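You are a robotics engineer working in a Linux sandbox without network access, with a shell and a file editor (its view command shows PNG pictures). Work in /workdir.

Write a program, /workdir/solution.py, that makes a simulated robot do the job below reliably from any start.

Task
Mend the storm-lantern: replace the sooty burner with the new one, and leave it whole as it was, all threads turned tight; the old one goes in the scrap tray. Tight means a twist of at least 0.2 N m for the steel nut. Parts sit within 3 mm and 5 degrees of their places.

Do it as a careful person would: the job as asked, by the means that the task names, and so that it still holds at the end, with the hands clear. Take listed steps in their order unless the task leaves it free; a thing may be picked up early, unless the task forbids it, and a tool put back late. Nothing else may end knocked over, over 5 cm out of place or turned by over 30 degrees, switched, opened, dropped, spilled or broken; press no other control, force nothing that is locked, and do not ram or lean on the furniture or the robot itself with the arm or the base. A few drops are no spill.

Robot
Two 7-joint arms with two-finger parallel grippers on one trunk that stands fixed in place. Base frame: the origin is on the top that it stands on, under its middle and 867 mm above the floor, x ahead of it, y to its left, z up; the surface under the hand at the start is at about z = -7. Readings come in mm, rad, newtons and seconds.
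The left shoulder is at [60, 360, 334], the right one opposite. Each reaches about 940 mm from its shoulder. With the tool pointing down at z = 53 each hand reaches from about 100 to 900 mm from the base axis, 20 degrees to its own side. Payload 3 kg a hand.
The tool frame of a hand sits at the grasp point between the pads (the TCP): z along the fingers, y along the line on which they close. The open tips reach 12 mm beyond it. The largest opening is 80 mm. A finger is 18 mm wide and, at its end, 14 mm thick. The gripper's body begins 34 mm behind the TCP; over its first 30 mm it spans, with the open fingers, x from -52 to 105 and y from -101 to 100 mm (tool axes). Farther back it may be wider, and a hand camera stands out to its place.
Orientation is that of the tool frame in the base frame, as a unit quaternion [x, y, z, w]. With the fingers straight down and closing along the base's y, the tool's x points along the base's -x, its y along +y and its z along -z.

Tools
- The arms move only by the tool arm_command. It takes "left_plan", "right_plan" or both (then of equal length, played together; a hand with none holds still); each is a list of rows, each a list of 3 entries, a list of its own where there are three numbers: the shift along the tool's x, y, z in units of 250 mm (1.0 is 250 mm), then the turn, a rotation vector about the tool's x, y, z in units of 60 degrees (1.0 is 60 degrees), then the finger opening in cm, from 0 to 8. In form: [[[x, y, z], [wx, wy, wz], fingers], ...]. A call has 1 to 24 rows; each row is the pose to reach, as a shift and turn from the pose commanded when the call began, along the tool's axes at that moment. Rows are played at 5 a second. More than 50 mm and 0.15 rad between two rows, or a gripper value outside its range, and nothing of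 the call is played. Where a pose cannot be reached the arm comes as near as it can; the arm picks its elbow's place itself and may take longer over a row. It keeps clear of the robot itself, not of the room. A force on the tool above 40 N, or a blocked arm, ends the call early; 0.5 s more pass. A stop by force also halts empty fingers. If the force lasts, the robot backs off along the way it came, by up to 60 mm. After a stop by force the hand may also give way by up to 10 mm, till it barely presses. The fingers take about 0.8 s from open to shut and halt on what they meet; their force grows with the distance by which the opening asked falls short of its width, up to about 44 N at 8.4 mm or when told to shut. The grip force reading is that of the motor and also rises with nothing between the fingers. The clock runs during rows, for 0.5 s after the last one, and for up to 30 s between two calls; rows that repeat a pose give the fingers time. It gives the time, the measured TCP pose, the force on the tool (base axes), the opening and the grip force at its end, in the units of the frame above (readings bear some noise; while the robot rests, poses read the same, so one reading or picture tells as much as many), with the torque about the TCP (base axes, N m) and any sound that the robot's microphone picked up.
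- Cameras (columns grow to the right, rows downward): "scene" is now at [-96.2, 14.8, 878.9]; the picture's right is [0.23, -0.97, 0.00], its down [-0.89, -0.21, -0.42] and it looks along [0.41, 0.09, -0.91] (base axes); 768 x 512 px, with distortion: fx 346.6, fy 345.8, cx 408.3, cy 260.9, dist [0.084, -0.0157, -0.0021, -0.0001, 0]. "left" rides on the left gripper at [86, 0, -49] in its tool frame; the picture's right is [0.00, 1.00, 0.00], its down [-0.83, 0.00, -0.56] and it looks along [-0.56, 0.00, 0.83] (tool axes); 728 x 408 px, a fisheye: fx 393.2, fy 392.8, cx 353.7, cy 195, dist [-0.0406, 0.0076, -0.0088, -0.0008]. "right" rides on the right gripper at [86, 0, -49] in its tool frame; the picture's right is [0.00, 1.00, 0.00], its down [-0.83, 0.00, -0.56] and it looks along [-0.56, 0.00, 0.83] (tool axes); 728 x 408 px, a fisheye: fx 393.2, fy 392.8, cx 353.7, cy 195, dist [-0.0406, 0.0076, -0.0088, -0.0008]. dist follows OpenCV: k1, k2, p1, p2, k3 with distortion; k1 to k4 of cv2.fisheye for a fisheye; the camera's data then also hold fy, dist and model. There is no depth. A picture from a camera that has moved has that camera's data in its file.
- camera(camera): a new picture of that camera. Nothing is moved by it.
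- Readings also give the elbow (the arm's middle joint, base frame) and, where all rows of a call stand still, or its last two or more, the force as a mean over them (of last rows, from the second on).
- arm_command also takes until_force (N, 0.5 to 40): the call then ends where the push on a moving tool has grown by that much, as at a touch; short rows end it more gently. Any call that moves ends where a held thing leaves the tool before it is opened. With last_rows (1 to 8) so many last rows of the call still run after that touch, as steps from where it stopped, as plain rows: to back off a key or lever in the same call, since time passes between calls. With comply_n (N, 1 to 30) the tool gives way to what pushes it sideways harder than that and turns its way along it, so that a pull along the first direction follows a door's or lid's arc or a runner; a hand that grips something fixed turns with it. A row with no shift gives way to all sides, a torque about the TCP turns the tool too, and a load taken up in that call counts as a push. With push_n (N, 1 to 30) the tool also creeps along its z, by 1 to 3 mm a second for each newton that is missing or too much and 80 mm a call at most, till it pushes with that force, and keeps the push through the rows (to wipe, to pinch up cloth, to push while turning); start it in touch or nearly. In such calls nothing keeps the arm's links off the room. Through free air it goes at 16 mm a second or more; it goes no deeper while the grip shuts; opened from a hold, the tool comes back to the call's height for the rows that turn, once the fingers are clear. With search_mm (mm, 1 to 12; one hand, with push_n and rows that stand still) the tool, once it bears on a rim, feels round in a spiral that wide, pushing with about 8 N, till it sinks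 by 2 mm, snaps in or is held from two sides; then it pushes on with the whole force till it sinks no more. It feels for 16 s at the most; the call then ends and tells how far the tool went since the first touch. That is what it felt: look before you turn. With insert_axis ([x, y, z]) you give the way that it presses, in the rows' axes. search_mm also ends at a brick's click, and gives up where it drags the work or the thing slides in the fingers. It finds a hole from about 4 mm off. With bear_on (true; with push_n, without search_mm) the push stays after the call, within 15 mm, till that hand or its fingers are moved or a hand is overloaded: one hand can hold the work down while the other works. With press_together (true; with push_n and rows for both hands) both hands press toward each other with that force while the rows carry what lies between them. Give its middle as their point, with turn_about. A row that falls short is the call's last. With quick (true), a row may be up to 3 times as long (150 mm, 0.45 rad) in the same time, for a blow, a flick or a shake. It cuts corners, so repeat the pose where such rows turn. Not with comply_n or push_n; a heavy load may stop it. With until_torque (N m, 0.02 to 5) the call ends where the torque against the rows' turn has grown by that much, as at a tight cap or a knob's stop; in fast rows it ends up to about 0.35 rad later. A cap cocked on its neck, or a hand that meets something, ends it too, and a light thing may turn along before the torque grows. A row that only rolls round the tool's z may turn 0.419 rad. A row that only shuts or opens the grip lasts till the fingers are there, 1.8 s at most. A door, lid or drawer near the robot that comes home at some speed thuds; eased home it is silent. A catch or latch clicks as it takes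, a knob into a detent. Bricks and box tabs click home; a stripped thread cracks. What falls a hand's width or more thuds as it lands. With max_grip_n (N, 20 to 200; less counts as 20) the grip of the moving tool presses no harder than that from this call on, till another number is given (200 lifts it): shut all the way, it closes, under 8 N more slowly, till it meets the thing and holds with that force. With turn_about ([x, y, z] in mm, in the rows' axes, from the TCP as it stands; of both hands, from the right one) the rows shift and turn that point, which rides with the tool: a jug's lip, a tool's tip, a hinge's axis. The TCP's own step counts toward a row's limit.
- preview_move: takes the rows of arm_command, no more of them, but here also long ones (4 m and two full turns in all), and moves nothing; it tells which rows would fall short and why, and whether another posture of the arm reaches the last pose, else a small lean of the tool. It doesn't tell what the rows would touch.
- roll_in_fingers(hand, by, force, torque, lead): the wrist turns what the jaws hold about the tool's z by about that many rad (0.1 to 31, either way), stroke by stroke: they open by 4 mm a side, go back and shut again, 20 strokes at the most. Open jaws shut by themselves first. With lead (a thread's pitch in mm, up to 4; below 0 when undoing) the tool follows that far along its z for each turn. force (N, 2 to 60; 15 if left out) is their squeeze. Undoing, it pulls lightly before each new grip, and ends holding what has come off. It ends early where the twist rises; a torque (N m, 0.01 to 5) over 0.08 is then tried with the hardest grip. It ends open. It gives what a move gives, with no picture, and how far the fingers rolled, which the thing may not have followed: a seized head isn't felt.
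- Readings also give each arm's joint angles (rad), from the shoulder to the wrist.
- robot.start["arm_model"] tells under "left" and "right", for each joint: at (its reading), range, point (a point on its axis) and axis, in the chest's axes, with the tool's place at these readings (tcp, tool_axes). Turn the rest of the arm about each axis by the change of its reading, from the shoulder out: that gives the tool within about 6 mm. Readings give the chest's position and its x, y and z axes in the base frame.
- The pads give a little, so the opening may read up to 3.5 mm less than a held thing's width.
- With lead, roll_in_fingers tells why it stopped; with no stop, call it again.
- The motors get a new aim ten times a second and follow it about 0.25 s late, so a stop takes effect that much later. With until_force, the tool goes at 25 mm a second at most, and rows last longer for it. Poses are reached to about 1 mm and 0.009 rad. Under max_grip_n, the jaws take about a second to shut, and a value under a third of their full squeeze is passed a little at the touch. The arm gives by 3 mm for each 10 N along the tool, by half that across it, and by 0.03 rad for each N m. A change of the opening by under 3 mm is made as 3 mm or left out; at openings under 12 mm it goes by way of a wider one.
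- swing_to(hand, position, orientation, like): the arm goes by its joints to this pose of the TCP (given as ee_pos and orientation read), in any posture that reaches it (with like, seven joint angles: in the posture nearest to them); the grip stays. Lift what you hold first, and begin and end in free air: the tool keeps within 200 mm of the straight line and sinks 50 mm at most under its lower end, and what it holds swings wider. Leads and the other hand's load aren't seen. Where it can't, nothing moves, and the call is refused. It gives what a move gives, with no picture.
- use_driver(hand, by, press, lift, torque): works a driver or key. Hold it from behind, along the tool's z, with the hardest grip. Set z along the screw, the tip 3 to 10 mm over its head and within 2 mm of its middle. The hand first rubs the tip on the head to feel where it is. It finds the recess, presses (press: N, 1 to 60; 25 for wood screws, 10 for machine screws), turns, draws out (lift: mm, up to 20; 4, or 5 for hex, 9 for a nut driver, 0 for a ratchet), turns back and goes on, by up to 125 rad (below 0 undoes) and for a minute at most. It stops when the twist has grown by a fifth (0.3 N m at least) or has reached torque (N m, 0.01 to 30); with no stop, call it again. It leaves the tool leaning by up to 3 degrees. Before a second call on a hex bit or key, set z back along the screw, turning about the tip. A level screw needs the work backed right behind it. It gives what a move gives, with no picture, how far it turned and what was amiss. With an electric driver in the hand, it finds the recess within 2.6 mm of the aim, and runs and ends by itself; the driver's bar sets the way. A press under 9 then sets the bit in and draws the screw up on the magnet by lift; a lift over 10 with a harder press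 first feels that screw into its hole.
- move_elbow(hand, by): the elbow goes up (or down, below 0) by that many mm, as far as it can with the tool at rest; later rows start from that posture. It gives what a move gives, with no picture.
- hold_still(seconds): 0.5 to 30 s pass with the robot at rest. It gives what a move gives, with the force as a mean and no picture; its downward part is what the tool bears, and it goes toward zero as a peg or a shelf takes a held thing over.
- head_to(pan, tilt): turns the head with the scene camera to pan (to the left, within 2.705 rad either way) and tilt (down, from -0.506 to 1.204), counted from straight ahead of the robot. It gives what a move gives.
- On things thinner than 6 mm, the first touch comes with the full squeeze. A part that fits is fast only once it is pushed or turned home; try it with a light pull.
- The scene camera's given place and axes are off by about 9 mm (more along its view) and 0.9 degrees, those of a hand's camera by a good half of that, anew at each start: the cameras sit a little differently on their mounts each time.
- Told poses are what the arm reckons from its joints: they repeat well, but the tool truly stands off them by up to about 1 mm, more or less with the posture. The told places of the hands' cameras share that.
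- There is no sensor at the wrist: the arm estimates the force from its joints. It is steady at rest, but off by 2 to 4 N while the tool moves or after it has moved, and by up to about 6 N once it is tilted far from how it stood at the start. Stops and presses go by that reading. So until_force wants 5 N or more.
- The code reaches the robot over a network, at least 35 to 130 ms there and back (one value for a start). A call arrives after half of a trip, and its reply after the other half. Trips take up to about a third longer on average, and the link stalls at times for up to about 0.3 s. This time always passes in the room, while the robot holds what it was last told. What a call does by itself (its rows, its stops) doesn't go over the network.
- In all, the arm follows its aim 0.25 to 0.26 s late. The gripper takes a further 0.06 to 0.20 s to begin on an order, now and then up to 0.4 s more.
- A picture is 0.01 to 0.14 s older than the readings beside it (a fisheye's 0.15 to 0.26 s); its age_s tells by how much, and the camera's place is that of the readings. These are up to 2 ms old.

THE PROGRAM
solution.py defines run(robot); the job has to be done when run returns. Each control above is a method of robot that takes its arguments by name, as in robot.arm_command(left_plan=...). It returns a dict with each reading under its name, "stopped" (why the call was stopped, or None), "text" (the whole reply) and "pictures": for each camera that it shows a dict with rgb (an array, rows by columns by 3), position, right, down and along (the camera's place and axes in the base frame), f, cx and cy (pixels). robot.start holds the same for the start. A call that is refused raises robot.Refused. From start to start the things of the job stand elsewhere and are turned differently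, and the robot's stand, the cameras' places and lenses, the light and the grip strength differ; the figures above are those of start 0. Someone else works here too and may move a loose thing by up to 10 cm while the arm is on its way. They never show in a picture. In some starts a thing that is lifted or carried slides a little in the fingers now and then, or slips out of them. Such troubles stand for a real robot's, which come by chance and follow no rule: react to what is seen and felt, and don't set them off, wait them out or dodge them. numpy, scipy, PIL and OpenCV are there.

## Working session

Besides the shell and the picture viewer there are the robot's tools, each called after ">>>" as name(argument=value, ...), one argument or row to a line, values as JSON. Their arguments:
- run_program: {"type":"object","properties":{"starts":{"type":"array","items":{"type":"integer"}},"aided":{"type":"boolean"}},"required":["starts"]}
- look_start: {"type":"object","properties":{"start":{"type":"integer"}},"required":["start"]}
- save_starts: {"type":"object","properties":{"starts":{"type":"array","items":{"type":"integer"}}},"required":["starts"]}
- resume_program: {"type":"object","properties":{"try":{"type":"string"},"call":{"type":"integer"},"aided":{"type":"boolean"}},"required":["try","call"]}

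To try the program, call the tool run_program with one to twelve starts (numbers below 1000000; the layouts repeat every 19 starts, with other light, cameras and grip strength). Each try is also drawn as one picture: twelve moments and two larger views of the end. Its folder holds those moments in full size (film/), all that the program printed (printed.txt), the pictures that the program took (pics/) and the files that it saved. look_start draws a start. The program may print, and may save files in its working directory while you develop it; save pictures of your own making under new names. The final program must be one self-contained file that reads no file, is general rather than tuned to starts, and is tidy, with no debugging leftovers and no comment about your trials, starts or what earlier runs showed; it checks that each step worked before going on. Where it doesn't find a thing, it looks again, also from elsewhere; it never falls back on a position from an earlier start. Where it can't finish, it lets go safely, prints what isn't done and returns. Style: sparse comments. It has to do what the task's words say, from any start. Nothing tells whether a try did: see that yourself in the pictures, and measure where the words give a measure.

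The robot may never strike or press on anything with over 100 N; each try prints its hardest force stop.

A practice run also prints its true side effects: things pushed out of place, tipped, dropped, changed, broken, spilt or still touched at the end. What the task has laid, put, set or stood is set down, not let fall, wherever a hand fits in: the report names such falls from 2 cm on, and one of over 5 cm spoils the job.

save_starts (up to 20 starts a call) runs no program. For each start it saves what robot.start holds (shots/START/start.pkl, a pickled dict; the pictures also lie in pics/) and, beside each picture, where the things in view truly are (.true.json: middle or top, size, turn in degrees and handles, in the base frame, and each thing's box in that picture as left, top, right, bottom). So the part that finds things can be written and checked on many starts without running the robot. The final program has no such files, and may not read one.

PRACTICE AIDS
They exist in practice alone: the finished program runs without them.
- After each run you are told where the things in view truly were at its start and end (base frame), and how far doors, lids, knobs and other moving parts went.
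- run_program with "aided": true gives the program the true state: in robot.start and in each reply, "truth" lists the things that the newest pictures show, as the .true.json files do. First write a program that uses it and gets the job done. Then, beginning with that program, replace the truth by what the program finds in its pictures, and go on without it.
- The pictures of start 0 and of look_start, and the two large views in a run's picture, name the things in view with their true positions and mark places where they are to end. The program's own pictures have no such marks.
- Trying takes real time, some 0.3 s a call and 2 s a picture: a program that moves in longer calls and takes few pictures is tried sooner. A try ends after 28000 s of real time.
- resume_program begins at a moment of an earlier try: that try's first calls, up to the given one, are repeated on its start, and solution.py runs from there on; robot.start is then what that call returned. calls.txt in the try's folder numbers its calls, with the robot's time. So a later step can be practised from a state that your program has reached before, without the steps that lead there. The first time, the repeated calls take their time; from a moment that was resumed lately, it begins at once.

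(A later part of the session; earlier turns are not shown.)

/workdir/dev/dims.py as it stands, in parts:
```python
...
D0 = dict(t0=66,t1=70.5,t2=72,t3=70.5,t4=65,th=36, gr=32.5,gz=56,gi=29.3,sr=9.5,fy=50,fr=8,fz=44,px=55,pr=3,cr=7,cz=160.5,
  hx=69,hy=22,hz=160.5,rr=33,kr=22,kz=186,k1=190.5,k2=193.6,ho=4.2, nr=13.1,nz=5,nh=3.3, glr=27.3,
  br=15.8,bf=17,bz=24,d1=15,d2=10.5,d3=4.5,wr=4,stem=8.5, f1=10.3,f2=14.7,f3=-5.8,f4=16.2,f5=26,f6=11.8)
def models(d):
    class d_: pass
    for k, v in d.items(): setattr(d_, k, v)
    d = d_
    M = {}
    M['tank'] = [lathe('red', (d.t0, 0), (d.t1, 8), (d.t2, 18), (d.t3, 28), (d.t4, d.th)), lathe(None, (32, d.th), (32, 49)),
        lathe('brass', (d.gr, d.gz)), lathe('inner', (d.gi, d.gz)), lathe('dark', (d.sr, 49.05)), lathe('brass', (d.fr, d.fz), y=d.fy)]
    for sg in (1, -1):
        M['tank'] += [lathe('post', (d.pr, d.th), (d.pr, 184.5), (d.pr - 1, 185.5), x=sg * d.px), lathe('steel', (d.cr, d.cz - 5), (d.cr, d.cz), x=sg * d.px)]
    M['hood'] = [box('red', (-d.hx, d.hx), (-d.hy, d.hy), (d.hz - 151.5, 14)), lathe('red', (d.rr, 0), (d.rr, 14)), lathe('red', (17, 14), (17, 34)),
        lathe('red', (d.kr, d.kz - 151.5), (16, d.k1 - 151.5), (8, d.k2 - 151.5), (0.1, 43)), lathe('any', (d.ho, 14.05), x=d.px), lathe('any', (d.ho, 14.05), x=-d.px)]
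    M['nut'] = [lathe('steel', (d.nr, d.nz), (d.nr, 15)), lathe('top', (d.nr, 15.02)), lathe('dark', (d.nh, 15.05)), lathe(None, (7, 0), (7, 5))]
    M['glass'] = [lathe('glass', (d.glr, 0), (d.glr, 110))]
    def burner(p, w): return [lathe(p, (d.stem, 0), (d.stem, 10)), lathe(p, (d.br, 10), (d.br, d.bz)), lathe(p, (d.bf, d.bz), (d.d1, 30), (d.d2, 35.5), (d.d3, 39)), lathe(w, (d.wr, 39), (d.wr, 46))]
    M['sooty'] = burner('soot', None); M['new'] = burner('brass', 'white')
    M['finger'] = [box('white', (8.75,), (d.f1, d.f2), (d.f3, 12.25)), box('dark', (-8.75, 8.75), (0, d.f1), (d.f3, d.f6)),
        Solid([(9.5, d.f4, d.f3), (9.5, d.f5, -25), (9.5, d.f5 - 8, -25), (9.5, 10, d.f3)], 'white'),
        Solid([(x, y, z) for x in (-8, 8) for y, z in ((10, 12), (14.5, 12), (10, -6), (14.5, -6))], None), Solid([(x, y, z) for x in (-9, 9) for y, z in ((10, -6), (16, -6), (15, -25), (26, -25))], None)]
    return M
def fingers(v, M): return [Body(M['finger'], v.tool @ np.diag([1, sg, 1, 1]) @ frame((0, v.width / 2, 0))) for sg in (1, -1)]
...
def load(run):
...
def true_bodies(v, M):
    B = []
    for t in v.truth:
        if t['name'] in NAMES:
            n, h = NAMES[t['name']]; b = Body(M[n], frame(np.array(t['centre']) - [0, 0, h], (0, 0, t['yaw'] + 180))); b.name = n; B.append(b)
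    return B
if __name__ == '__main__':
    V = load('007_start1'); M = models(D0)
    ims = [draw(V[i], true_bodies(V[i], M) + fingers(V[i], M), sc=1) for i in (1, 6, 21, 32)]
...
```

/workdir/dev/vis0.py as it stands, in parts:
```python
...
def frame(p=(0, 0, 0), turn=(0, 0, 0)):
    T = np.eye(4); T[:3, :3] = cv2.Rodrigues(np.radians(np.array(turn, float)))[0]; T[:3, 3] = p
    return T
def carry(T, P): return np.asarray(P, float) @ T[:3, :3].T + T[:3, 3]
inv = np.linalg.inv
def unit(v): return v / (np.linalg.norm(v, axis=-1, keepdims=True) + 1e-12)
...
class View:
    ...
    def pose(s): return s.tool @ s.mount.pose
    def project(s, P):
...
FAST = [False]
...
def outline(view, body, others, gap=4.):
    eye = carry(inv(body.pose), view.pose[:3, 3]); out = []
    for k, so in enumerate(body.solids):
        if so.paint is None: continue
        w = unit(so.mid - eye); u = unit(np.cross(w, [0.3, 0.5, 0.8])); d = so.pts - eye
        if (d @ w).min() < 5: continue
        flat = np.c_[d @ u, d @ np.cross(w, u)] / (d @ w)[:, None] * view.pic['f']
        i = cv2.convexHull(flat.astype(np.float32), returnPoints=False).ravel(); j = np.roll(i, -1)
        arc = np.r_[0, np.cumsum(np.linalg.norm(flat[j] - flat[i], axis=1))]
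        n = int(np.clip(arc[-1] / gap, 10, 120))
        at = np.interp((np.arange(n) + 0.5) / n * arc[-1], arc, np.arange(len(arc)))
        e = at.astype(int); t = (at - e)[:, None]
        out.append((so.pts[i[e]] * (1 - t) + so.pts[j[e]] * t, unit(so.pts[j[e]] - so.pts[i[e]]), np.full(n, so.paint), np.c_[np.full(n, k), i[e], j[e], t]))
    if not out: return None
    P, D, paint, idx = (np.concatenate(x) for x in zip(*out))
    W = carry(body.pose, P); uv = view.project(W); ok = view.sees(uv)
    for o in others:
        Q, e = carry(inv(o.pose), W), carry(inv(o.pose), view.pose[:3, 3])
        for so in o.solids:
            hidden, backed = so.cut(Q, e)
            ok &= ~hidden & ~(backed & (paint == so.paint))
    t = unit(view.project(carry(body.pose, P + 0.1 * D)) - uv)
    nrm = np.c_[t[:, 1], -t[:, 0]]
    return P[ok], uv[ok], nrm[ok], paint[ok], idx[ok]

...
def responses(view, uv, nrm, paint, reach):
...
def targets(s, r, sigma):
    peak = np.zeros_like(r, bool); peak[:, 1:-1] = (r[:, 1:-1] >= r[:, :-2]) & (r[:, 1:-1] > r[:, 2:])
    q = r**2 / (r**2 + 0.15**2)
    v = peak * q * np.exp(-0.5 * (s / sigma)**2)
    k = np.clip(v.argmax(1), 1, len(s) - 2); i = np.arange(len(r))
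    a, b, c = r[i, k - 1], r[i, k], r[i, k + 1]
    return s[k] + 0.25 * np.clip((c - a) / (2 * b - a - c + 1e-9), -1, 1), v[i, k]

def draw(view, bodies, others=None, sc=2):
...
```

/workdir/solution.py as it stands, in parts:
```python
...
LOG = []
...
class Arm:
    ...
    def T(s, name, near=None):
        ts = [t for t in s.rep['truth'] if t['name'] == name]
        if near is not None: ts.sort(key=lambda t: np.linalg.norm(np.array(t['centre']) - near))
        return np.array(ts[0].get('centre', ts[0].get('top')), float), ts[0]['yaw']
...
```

View /workdir/v/a.png

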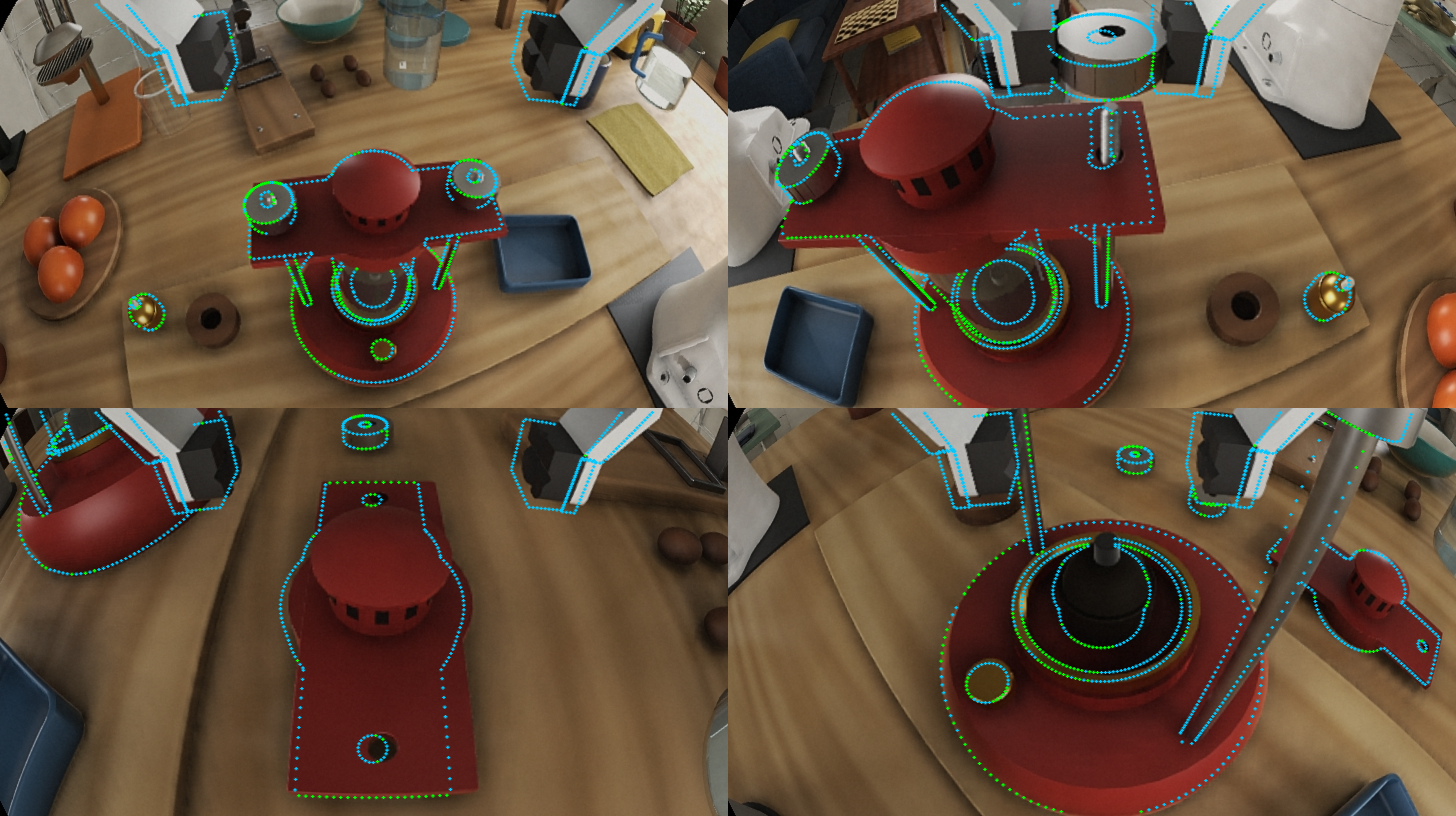

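```bash
cd /workdir && cat > dev/fitdims.py <<'E'
import sys; sys.path.insert(0,'dev')
from dims import *
D = dict(D0); D.update(hy=24, pr=2.7)
V1, V2 = load('007_start1'), load('007_start14')
VS = [v for v in V1[1:38] + V2[1:38]]
mounts = [V1[1].mount, V2[1].mount]; m0 = [m.pose.copy() for m in mounts]
keys = list(D); poses = {}
def step(x): return frame(x[:3], x[3:])
for it, sig in enumerate((8, 8, 6, 5, 4, 3, 2.5, 2, 1.5, 1.5, 1.2, 1.2)):
    FAST[0] = False; M = models(D); FAST[0] = True
    MD = [models({**D, k: D[k] + 0.05}) for k in keys]
    rows = []
    for v in VS:
        B = true_bodies(v, M)
        for b in B:
            b.key = (id(v.mount), b.name, tuple(b.pose.round(3).ravel()))
            poses.setdefault(b.key, np.zeros(6)); b.pose = b.pose @ step(poses[b.key])
        F = fingers(v, M)
        for f in F: f.name = 'finger'; f.key = None
        for b in B + F:
            if np.linalg.norm(b.pose[:3, 3] - v.pose[:3, 3]) > 420: continue
            o = outline(v, b, B + F, 5)
            if o is None or len(o[0]) < 10: continue
            P, uv, n, paint, idx = o
            d, w = targets(*responses(v, uv, n, paint, 2.5 * sig), sig)
            f = lambda Q, T=b.pose: ((v.project(carry(T, Q)) - uv) * n).sum(1)
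            Jd = np.zeros((len(P), len(keys)))
            off = np.r_[0, np.cumsum([len(s.pts) for s in b.solids])][idx[:, 0].astype(int)]
            for k, Mk in enumerate(MD):
                A = np.concatenate([s.pts for s in Mk[b.name]])
                Q = A[off + idx[:, 1].astype(int)] * (1 - idx[:, 3:]) + A[off + idx[:, 2].astype(int)] * idx[:, 3:]
                if np.abs(Q - P).max() > 1e-6: Jd[:, k] = f(Q) / 0.05
            Jp = np.array([f(P, b.pose @ step(e * .05)) / .05 for e in np.eye(6)]).T
            keep = v.mount.pose; Jm = []
            for e in np.eye(6):
                v.mount.pose = keep @ step(e * .05); Jm.append(f(P) / .05)
            v.mount.pose = keep
            rows.append((Jd, mounts.index(v.mount), np.array(Jm).T, b.key, Jp, d, w, b.name, paint))
    pk = {k: len(keys) + 12 + 6 * i for i, k in enumerate(poses)}; N = len(keys) + 12 + 6 * len(pk)
    H = np.zeros((N, N)); g = np.zeros(N)
    for Jd, mi, Jm, key, Jp, d, w, *_ in rows:
        ix = np.r_[np.arange(len(keys)), len(keys) + 6 * mi + np.arange(6)]; J = np.c_[Jd, Jm]
        if key: ix = np.r_[ix, pk[key] + np.arange(6)]; J = np.c_[J, Jp]
        w = w / max(sig, 3)**2
        H[np.ix_(ix, ix)] += J.T @ (J * w[:, None]); g[ix] += J.T @ (w * d)
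    for i, k in enumerate(keys): H[i, i] += .1; g[i] += .1 * (D0[k] - D[k])
    for k, i in pk.items():
        s = np.array([.4, .4, .4, .1, .1, .4 if k[1] in ('tank', 'hood') else .01]); ix = i + np.arange(6); H[ix, ix] += 1 / s**2; g[ix] -= poses[k] / s**2
    x = np.linalg.solve(H, g) * 1.3
    for i, k in enumerate(keys): D[k] += x[i]
    for i, m in enumerate(mounts): m.pose = m.pose @ step(x[len(keys) + 6 * i:][:6])
    for k, i in pk.items(): poses[k] += x[i:i + 6]
    print(it, np.mean(np.concatenate([r[6] for r in rows])).round(3), end='; ', flush=True)
print({k: round(float(v), 2) for k, v in D.items()})
for m, a in zip(mounts, m0): print(m.pose[:3, 3] - a[:3, 3], np.degrees(Rot.from_matrix((inv(a) @ m.pose)[:3, :3]).as_rotvec()))
print(np.std(list(poses.values()), axis=0), np.mean(list(poses.values()), axis=0))
st = {}
for r in rows:
    for p in set(r[8]): st.setdefault((r[7], str(p)), []).append(r[6][r[8] == p])
print({k: float(np.concatenate(v).mean().round(2)) for k, v in st.items()})
pickle.dump((D, [m.pose for m in mounts]), open('dev/dims.pkl', 'wb'))
FAST[0] = False; M = models(D); ims = []
for v in (V1[6], V1[25], V1[32], V2[28]):
    B = true_bodies(v, M)
    for b in B: b.pose = b.pose @ step(poses[(id(v.mount), b.name, tuple(b.pose.round(3).ravel()))])
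    ims.append(draw(v, B + fingers(v, M), sc=2)[:740, 380:1140])
Image.fromarray(np.vstack([np.hstack(ims[:2]), np.hstack(ims[2:])])).save('v/a.png')
E
time python3 dev/fitdims.py
```

```text
0 0.573; 1 0.683; 2 0.679; 3 0.667; 4 0.645; 5 0.612; 6 0.596; 7 0.591; 8 0.563; 9 0.565; 10 0.533; 11 0.533; {'t0': 68.54, 't1': 70.89, 't2': 71.83, 't3': 71.36, 't4': 63.56, 'th': 39.24, 'gr': 34.29, 'gz': 57.8, 'gi': 31.04, 'sr': 10.47, 'fy': 49.81, 'fr': 8.52, 'fz': 46.91, 'px': 55.12, 'pr': 2.99, 'cr': 7.51, 'cz': 159.43, 'hx': 69.02, 'hy': 26.69, 'hz': 159.62, 'rr': 32.84, 'kr': 22.11, 'kz': 187.36, 'k1': 190.6, 'k2': 194.48, 'ho': 4.14, 'nr': 13.5, 'nz': 4.03, 'nh': 3.08, 'glr': 27.92, 'br': 16.53, 'bf': 16.87, 'bz': 26.59, 'd1': 14.95, 'd2': 10.91, 'd3': 5.56, 'wr': 4.0, 'stem': 8.28, 'f1': 9.35, 'f2': 9.58, 'f3': -4.86, 'f4': 14.7, 'f5': 27.67, 'f6': 9.94}
[0.17 1.98 2.08] [-0.4   0.02 -0.15]
[ 2.4   2.99 -4.49] [-0.2  -0.43 -0.16]
[0.3  0.34 0.3  0.03 0.02 0.07] [0.13 0.05 0.01 0.   0.   0.02]
{('tank', 'inner'): 0.66, ('tank', 'post'): 0.62, ('tank', 'red'): 0.68, ('tank', 'brass'): 0.63, ('new', 'white'): 0.86, ('new', 'brass'): 0.57, ('glass', 'glass'): 0.58, ('hood', 'red'): 0.68, ('nut', 'top'): 0.71, ('nut', 'steel'): 0.63, ('nut', 'dark'): 0.75, ('sooty', 'soot'): 0.37, ('finger', 'white'): 0.29, ('finger', 'dark'): 0.3, ('hood', 'any'): 0.71, ('tank', 'steel'): 0.54, ('tank', 'dark'): 0.74}
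real	0m45.332s
user	0m46.393s
sys	0m0.519s
```

View /workdir/v/a.png

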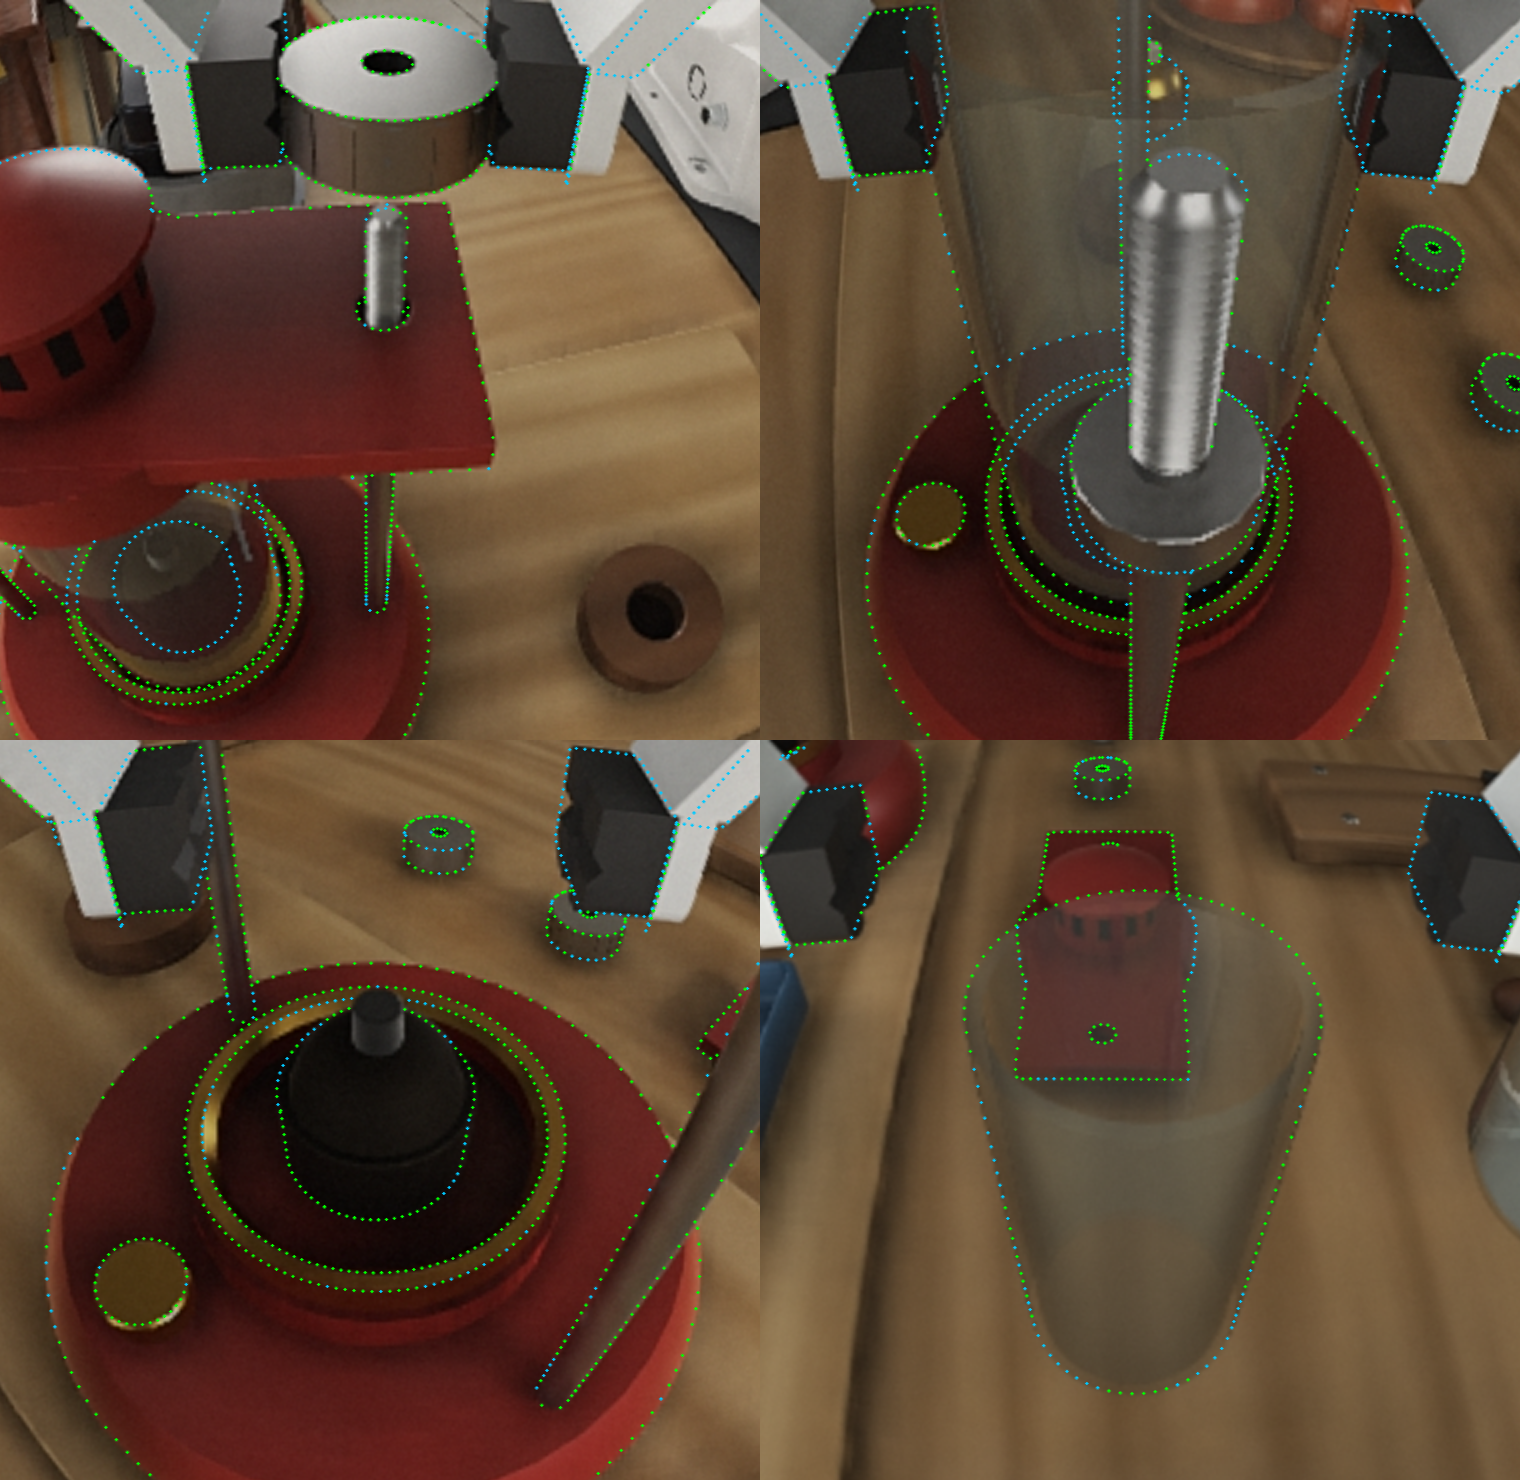

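```bash
cd /workdir && python3 - <<'E'
s=open('dev/vis0.py').read()
s=s.replace("nrm = np.c_[t[:, 1], -t[:, 0]]","nrm = np.c_[t[:, 1], -t[:, 0]] * np.linalg.det(body.pose)")
open('dev/vis0.py','w').write(s)
s=open('dev/dims.py').read()
s=s.replace("(d.f3, 12.25)","(d.f3, d.f7)").replace("def models(d):","""D0.update({'t0': 68.5, 't1': 70.9, 't2': 71.8, 't3': 71.4, 't4': 63.6, 'th': 40, 'gr': 34.3, 'gz': 58, 'gi': 31, 'sr': 10.5, 'fy': 49.8, 'fr': 8.5, 'fz': 47, 'cr': 7.5, 'cz': 159.5, 'hy': 26.7, 'hz': 160, 'kz': 187.4, 'k1': 190.6, 'k2': 194, 'nr': 13.5, 'nz': 4, 'nh': 3.1, 'glr': 27.9, 'br': 16.5, 'bf': 17, 'bz': 26.6, 'd1': 15, 'd2': 10.9, 'd3': 5.5, 'f1':9.4,'f2':13.5,'f3':-5,'f4':15,'f5':28,'f6':10,'f7':10.5,'f8':8, 'f0':0})
def models(d):""").replace("d.f5 - 8","d.f5 - d.f8").replace("(9.5, 10, d.f3)","(9.5, d.f1, d.f3)").replace("(0, d.f1), (d.f3","(d.f0, d.f1), (d.f3").replace("((10, 12), (14.5, 12), (10, -6), (14.5, -6))","((9, 10), (13, 10), (9, -5), (13, -5))")
open('dev/dims.py','w').write(s)
s=open('dev/fitdims.py').read()
s=s.replace("; D.update(hy=24, pr=2.7)","").replace("(V1[6], V1[25], V1[32], V2[28])","(V1[6], V1[19], V1[36], V2[10])").replace("[:740, 380:1140]","[:340, 340:1180]")
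open('dev/fitdims.py','w').write(s)
E
python3 dev/fitdims.py
```

```text
0 0.638; 1 0.789; 2 0.785; 3 0.777; 4 0.765; 5 0.743; 6 0.726; 7 0.701; 8 0.661; 9 0.661; 10 0.623; 11 0.623; {'t0': 68.81, 't1': 70.87, 't2': 71.84, 't3': 71.31, 't4': 63.51, 'th': 39.22, 'gr': 34.28, 'gz': 57.76, 'gi': 31.03, 'sr': 10.46, 'fy': 49.81, 'fr': 8.51, 'fz': 46.89, 'px': 55.06, 'pr': 3.0, 'cr': 7.52, 'cz': 159.23, 'hx': 69.03, 'hy': 26.66, 'hz': 159.58, 'rr': 32.82, 'kr': 22.1, 'kz': 187.36, 'k1': 190.36, 'k2': 194.62, 'ho': 4.14, 'nr': 13.5, 'nz': 4.03, 'nh': 3.08, 'glr': 27.94, 'br': 16.52, 'bf': 16.88, 'bz': 26.65, 'd1': 14.81, 'd2': 10.87, 'd3': 5.64, 'wr': 4.0, 'stem': 8.3, 'f1': 9.41, 'f2': 14.49, 'f3': -4.99, 'f4': 14.77, 'f5': 28.08, 'f6': 9.93, 'f7': 10.08, 'f8': 9.9, 'f0': 0.07}
[0.17 2.06 2.07] [-0.4   0.01 -0.18]
[ 2.26  3.11 -4.4 ] [-0.18 -0.44 -0.2 ]
[0.3  0.34 0.31 0.02 0.02 0.07] [0.13 0.04 0.   0.   0.   0.03]
{('tank', 'red'): 0.68, ('tank', 'brass'): 0.62, ('tank', 'post'): 0.62, ('tank', 'inner'): 0.66, ('new', 'white'): 0.85, ('new', 'brass'): 0.57, ('glass', 'glass'): 0.59, ('hood', 'red'): 0.69, ('nut', 'dark'): 0.76, ('nut', 'steel'): 0.63, ('nut', 'top'): 0.71, ('sooty', 'soot'): 0.37, ('finger', 'white'): 0.59, ('finger', 'dark'): 0.59, ('hood', 'any'): 0.71, ('tank', 'steel'): 0.55, ('tank', 'dark'): 0.73}
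```

View /workdir/v/a.png

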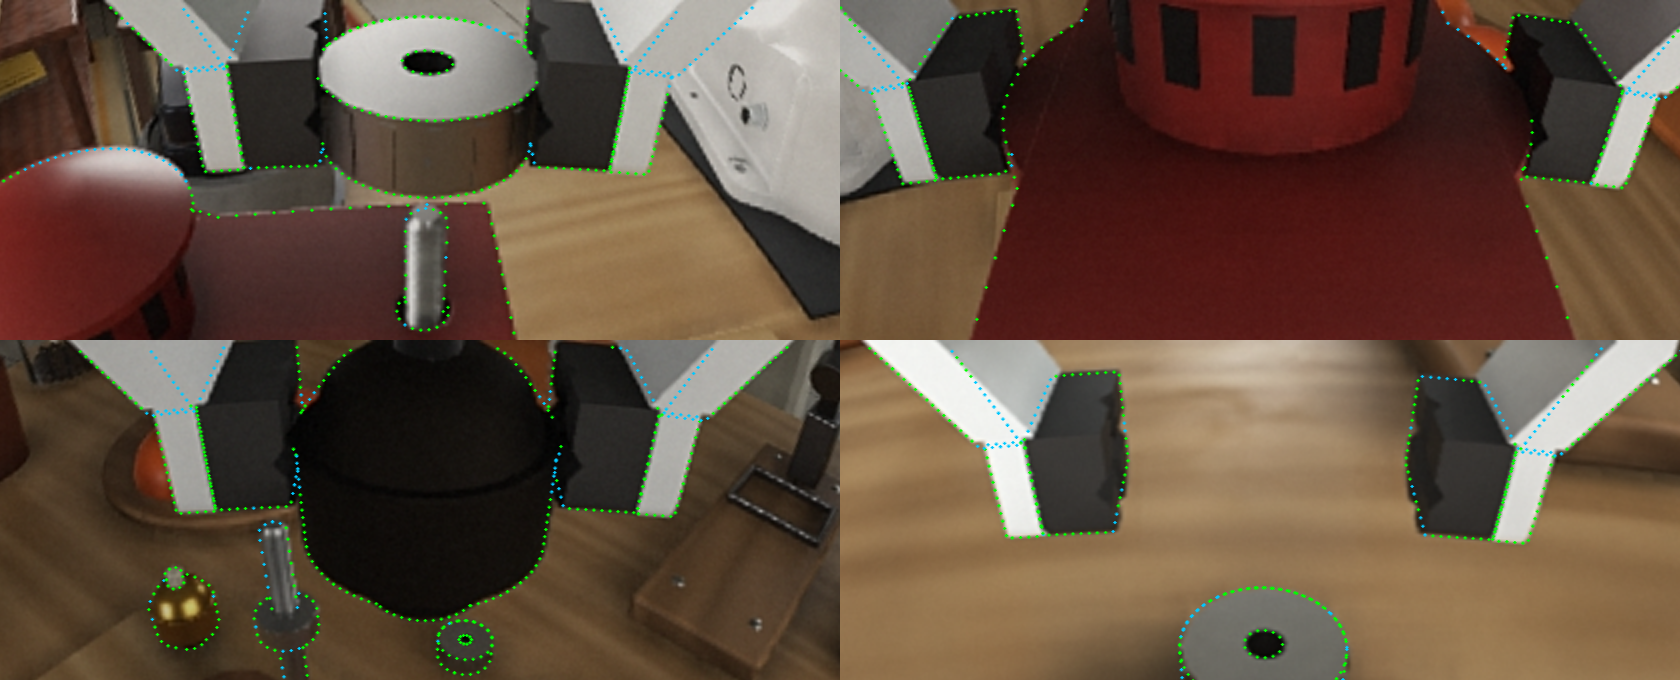

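```bash
cd /workdir && cat > dev/e4.py <<'E'
import pickle, time
np.set_printoptions(precision=2, suppress=True, linewidth=200)
UP = np.array([0, 0, 1.]); FLIP = np.diag([-1., 1, -1, 1]); LOG = []
def wrap(a, span=360): return (a + span / 2) % span - span / 2
def rotvec(T): return Rot.from_matrix(T[:3, :3]).as_rotvec(degrees=True)
def swing(a, b):
    n = np.cross(a, b)
    return unit(n) * np.degrees(np.arctan2(np.linalg.norm(n), np.dot(a, b)))
def hand_pose(p, yaw, pitch=0): return frame(p, UP * yaw) @ FLIP @ frame(turn=(0, pitch, 0))
def bearing(v): return np.degrees(np.arctan2(v[1], v[0]))
class Arm:
    def __init__(s, robot, side):
        s.r, s.side, s.sign = robot, side, 1 if side == 'left' else -1
        s.sh = np.array([60, 360 * s.sign, 334.]); s.take(robot.start); s.aim = s.T; s.g = 80
    def take(s, rep):
        s.rep = rep; s.T = frame(rep[s.side + '_ee_pos']); s.T[:3, :3] = Rot.from_quat(rep[s.side + '_orientation']).as_matrix()
        s.width = rep[s.side + '_grip_width']; return rep
    def split(s, T):
        lean = swing(-UP, T[:3, 2]); d = T[:3, 3] - s.sh
        yaw = bearing(-(frame(turn=-lean) @ T)[:3, 0]); mid = bearing(d) - 45 * s.sign
        return np.array([np.hypot(*d[:2]), bearing(d), T[2, 3], lean[0], lean[1], mid + wrap(yaw - mid)])
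    def join(s, x):
        a = np.radians(x[1])
        return frame((s.sh[0] + x[0] * np.cos(a), s.sh[1] + x[0] * np.sin(a), x[2]), (x[3], x[4], 0)) @ hand_pose((0, 0, 0), x[5])
    def leg(s, A, B, step=45, turn=8):
        a, b = s.split(A), s.split(B); n = 1
        while True:
            P = [s.join(a + (b - a) * i / n) for i in range(n + 1)]
            D = [inv(p) @ q for p, q in zip(P, P[1:])]
            k = max(max(np.linalg.norm(d[:3, 3]) / step, np.linalg.norm(rotvec(d)) / turn) for d in D)
            if k <= 1: return P[1:]
            n = int(np.ceil(n * k))
    def rows(s, P): return [[((inv(s.aim) @ p)[:3, 3] / 250).tolist(), (rotvec(inv(s.aim) @ p) / 60).tolist(), s.g / 10] for p in P]
    def go(s, *W, step=45, **kw):
        P = []; A = s.aim
        for B in W: P += s.leg(A, B, step); A = B
        while P:
            ch, P = P[:24], P[24:]
            rep = s.take(s.r.arm_command(**{s.side + '_plan': s.rows(ch)}, **kw))
            x = [l for l in rep['text'].split('\n') if not l.startswith(('clock','left_','right_','chest','head ','left joints','right joints'))]
            if rep['stopped'] or 'out of reach' in rep['text']:
                print('SHORT', x, s.T[:3, 3]); s.aim = s.T; return False
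            s.aim = ch[-1]
        print(s.side, rep['clock'], s.T[:3, 3], 'q', rep[s.side + '_joint angles'], 'el', rep[s.side + '_elbow'], rep[s.side + '_wrist_force'], x)
        return True
    def pre(s, *W):
        P = []; A = s.aim
        for B in W: P += s.leg(A, B, 150, 45); A = B
        t = time.time(); r = s.r.preview_move(**{s.side + '_plan': s.rows(P)})
        return '%d rows %.1fs ' % (len(P), time.time() - t) + r['text'][:230]
    def pic(s, tag, cam=None):
        cam = cam or s.side; rep = s.r.camera(camera=cam)
        LOG.append(dict(kind='pic', tag=tag, cam=cam, pic=rep['pictures'][cam], tool=s.T, width=s.width, truth=rep.get('truth'))); return rep
def run(robot):
    try: main(robot)
    finally: pickle.dump(LOG, open('log.pkl', 'wb')); print(' ' * 1500)
def main(robot):
    L, R = Arm(robot, 'left'), Arm(robot, 'right')
    t = {x['name']: x for x in robot.start['truth']}; b = np.array(t['new burner']['centre'])
    for a in sorted((L, R), key=lambda a: a.sign * a.T[1, 3]):
        a.go(hand_pose([*a.T[:2, 3], max(a.T[2, 3], 420)], 0), hand_pose((344, 230 * a.sign, 390), 0, 34))
    L.pic('over'); R.pic('over'); R.pic('over', 'scene')
    if t['new burner']['tilt'] > 30:
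        c = np.array([340, 0, 330.])
        G = hand_pose(c, -90, -75); T = frame(c - 7 * np.array([0, .966, -.259]), (75, 0, 0)) @ hand_pose((0, 0, 0), 180)
        print(G, T)
        R.go(hand_pose((380, -250, 390), 90)); L.go(G); R.g = 50; L.g = 33; L.go(G)
        R.go(T @ frame((0, 0, -60))); R.pic('hand'); L.pic('hand'); R.pic('hand', 'scene')
        print(R.pre(T)); R.go(T, step=8); R.pic('hand'); L.pic('hand')
        return
    L.go(hand_pose((344, 520, 390), 0, 34)); L.pic('over')
    if b[1] > 280:
        for park in ((330, 590, 430), (420, 420, 480), (100, 720, 430)):
            L.go(hand_pose(park, 0))
            for yaw, pitch in ((90, 0), (0, 0), (90, -20), (90, -40)):
                print(park, yaw, pitch, R.pre(hand_pose(b + UP * 240, yaw, pitch), hand_pose(b + UP * 8, yaw, pitch)))
E
cat dev/vis0.py dev/e4.py > solution.py
```

```text
(no output)
```

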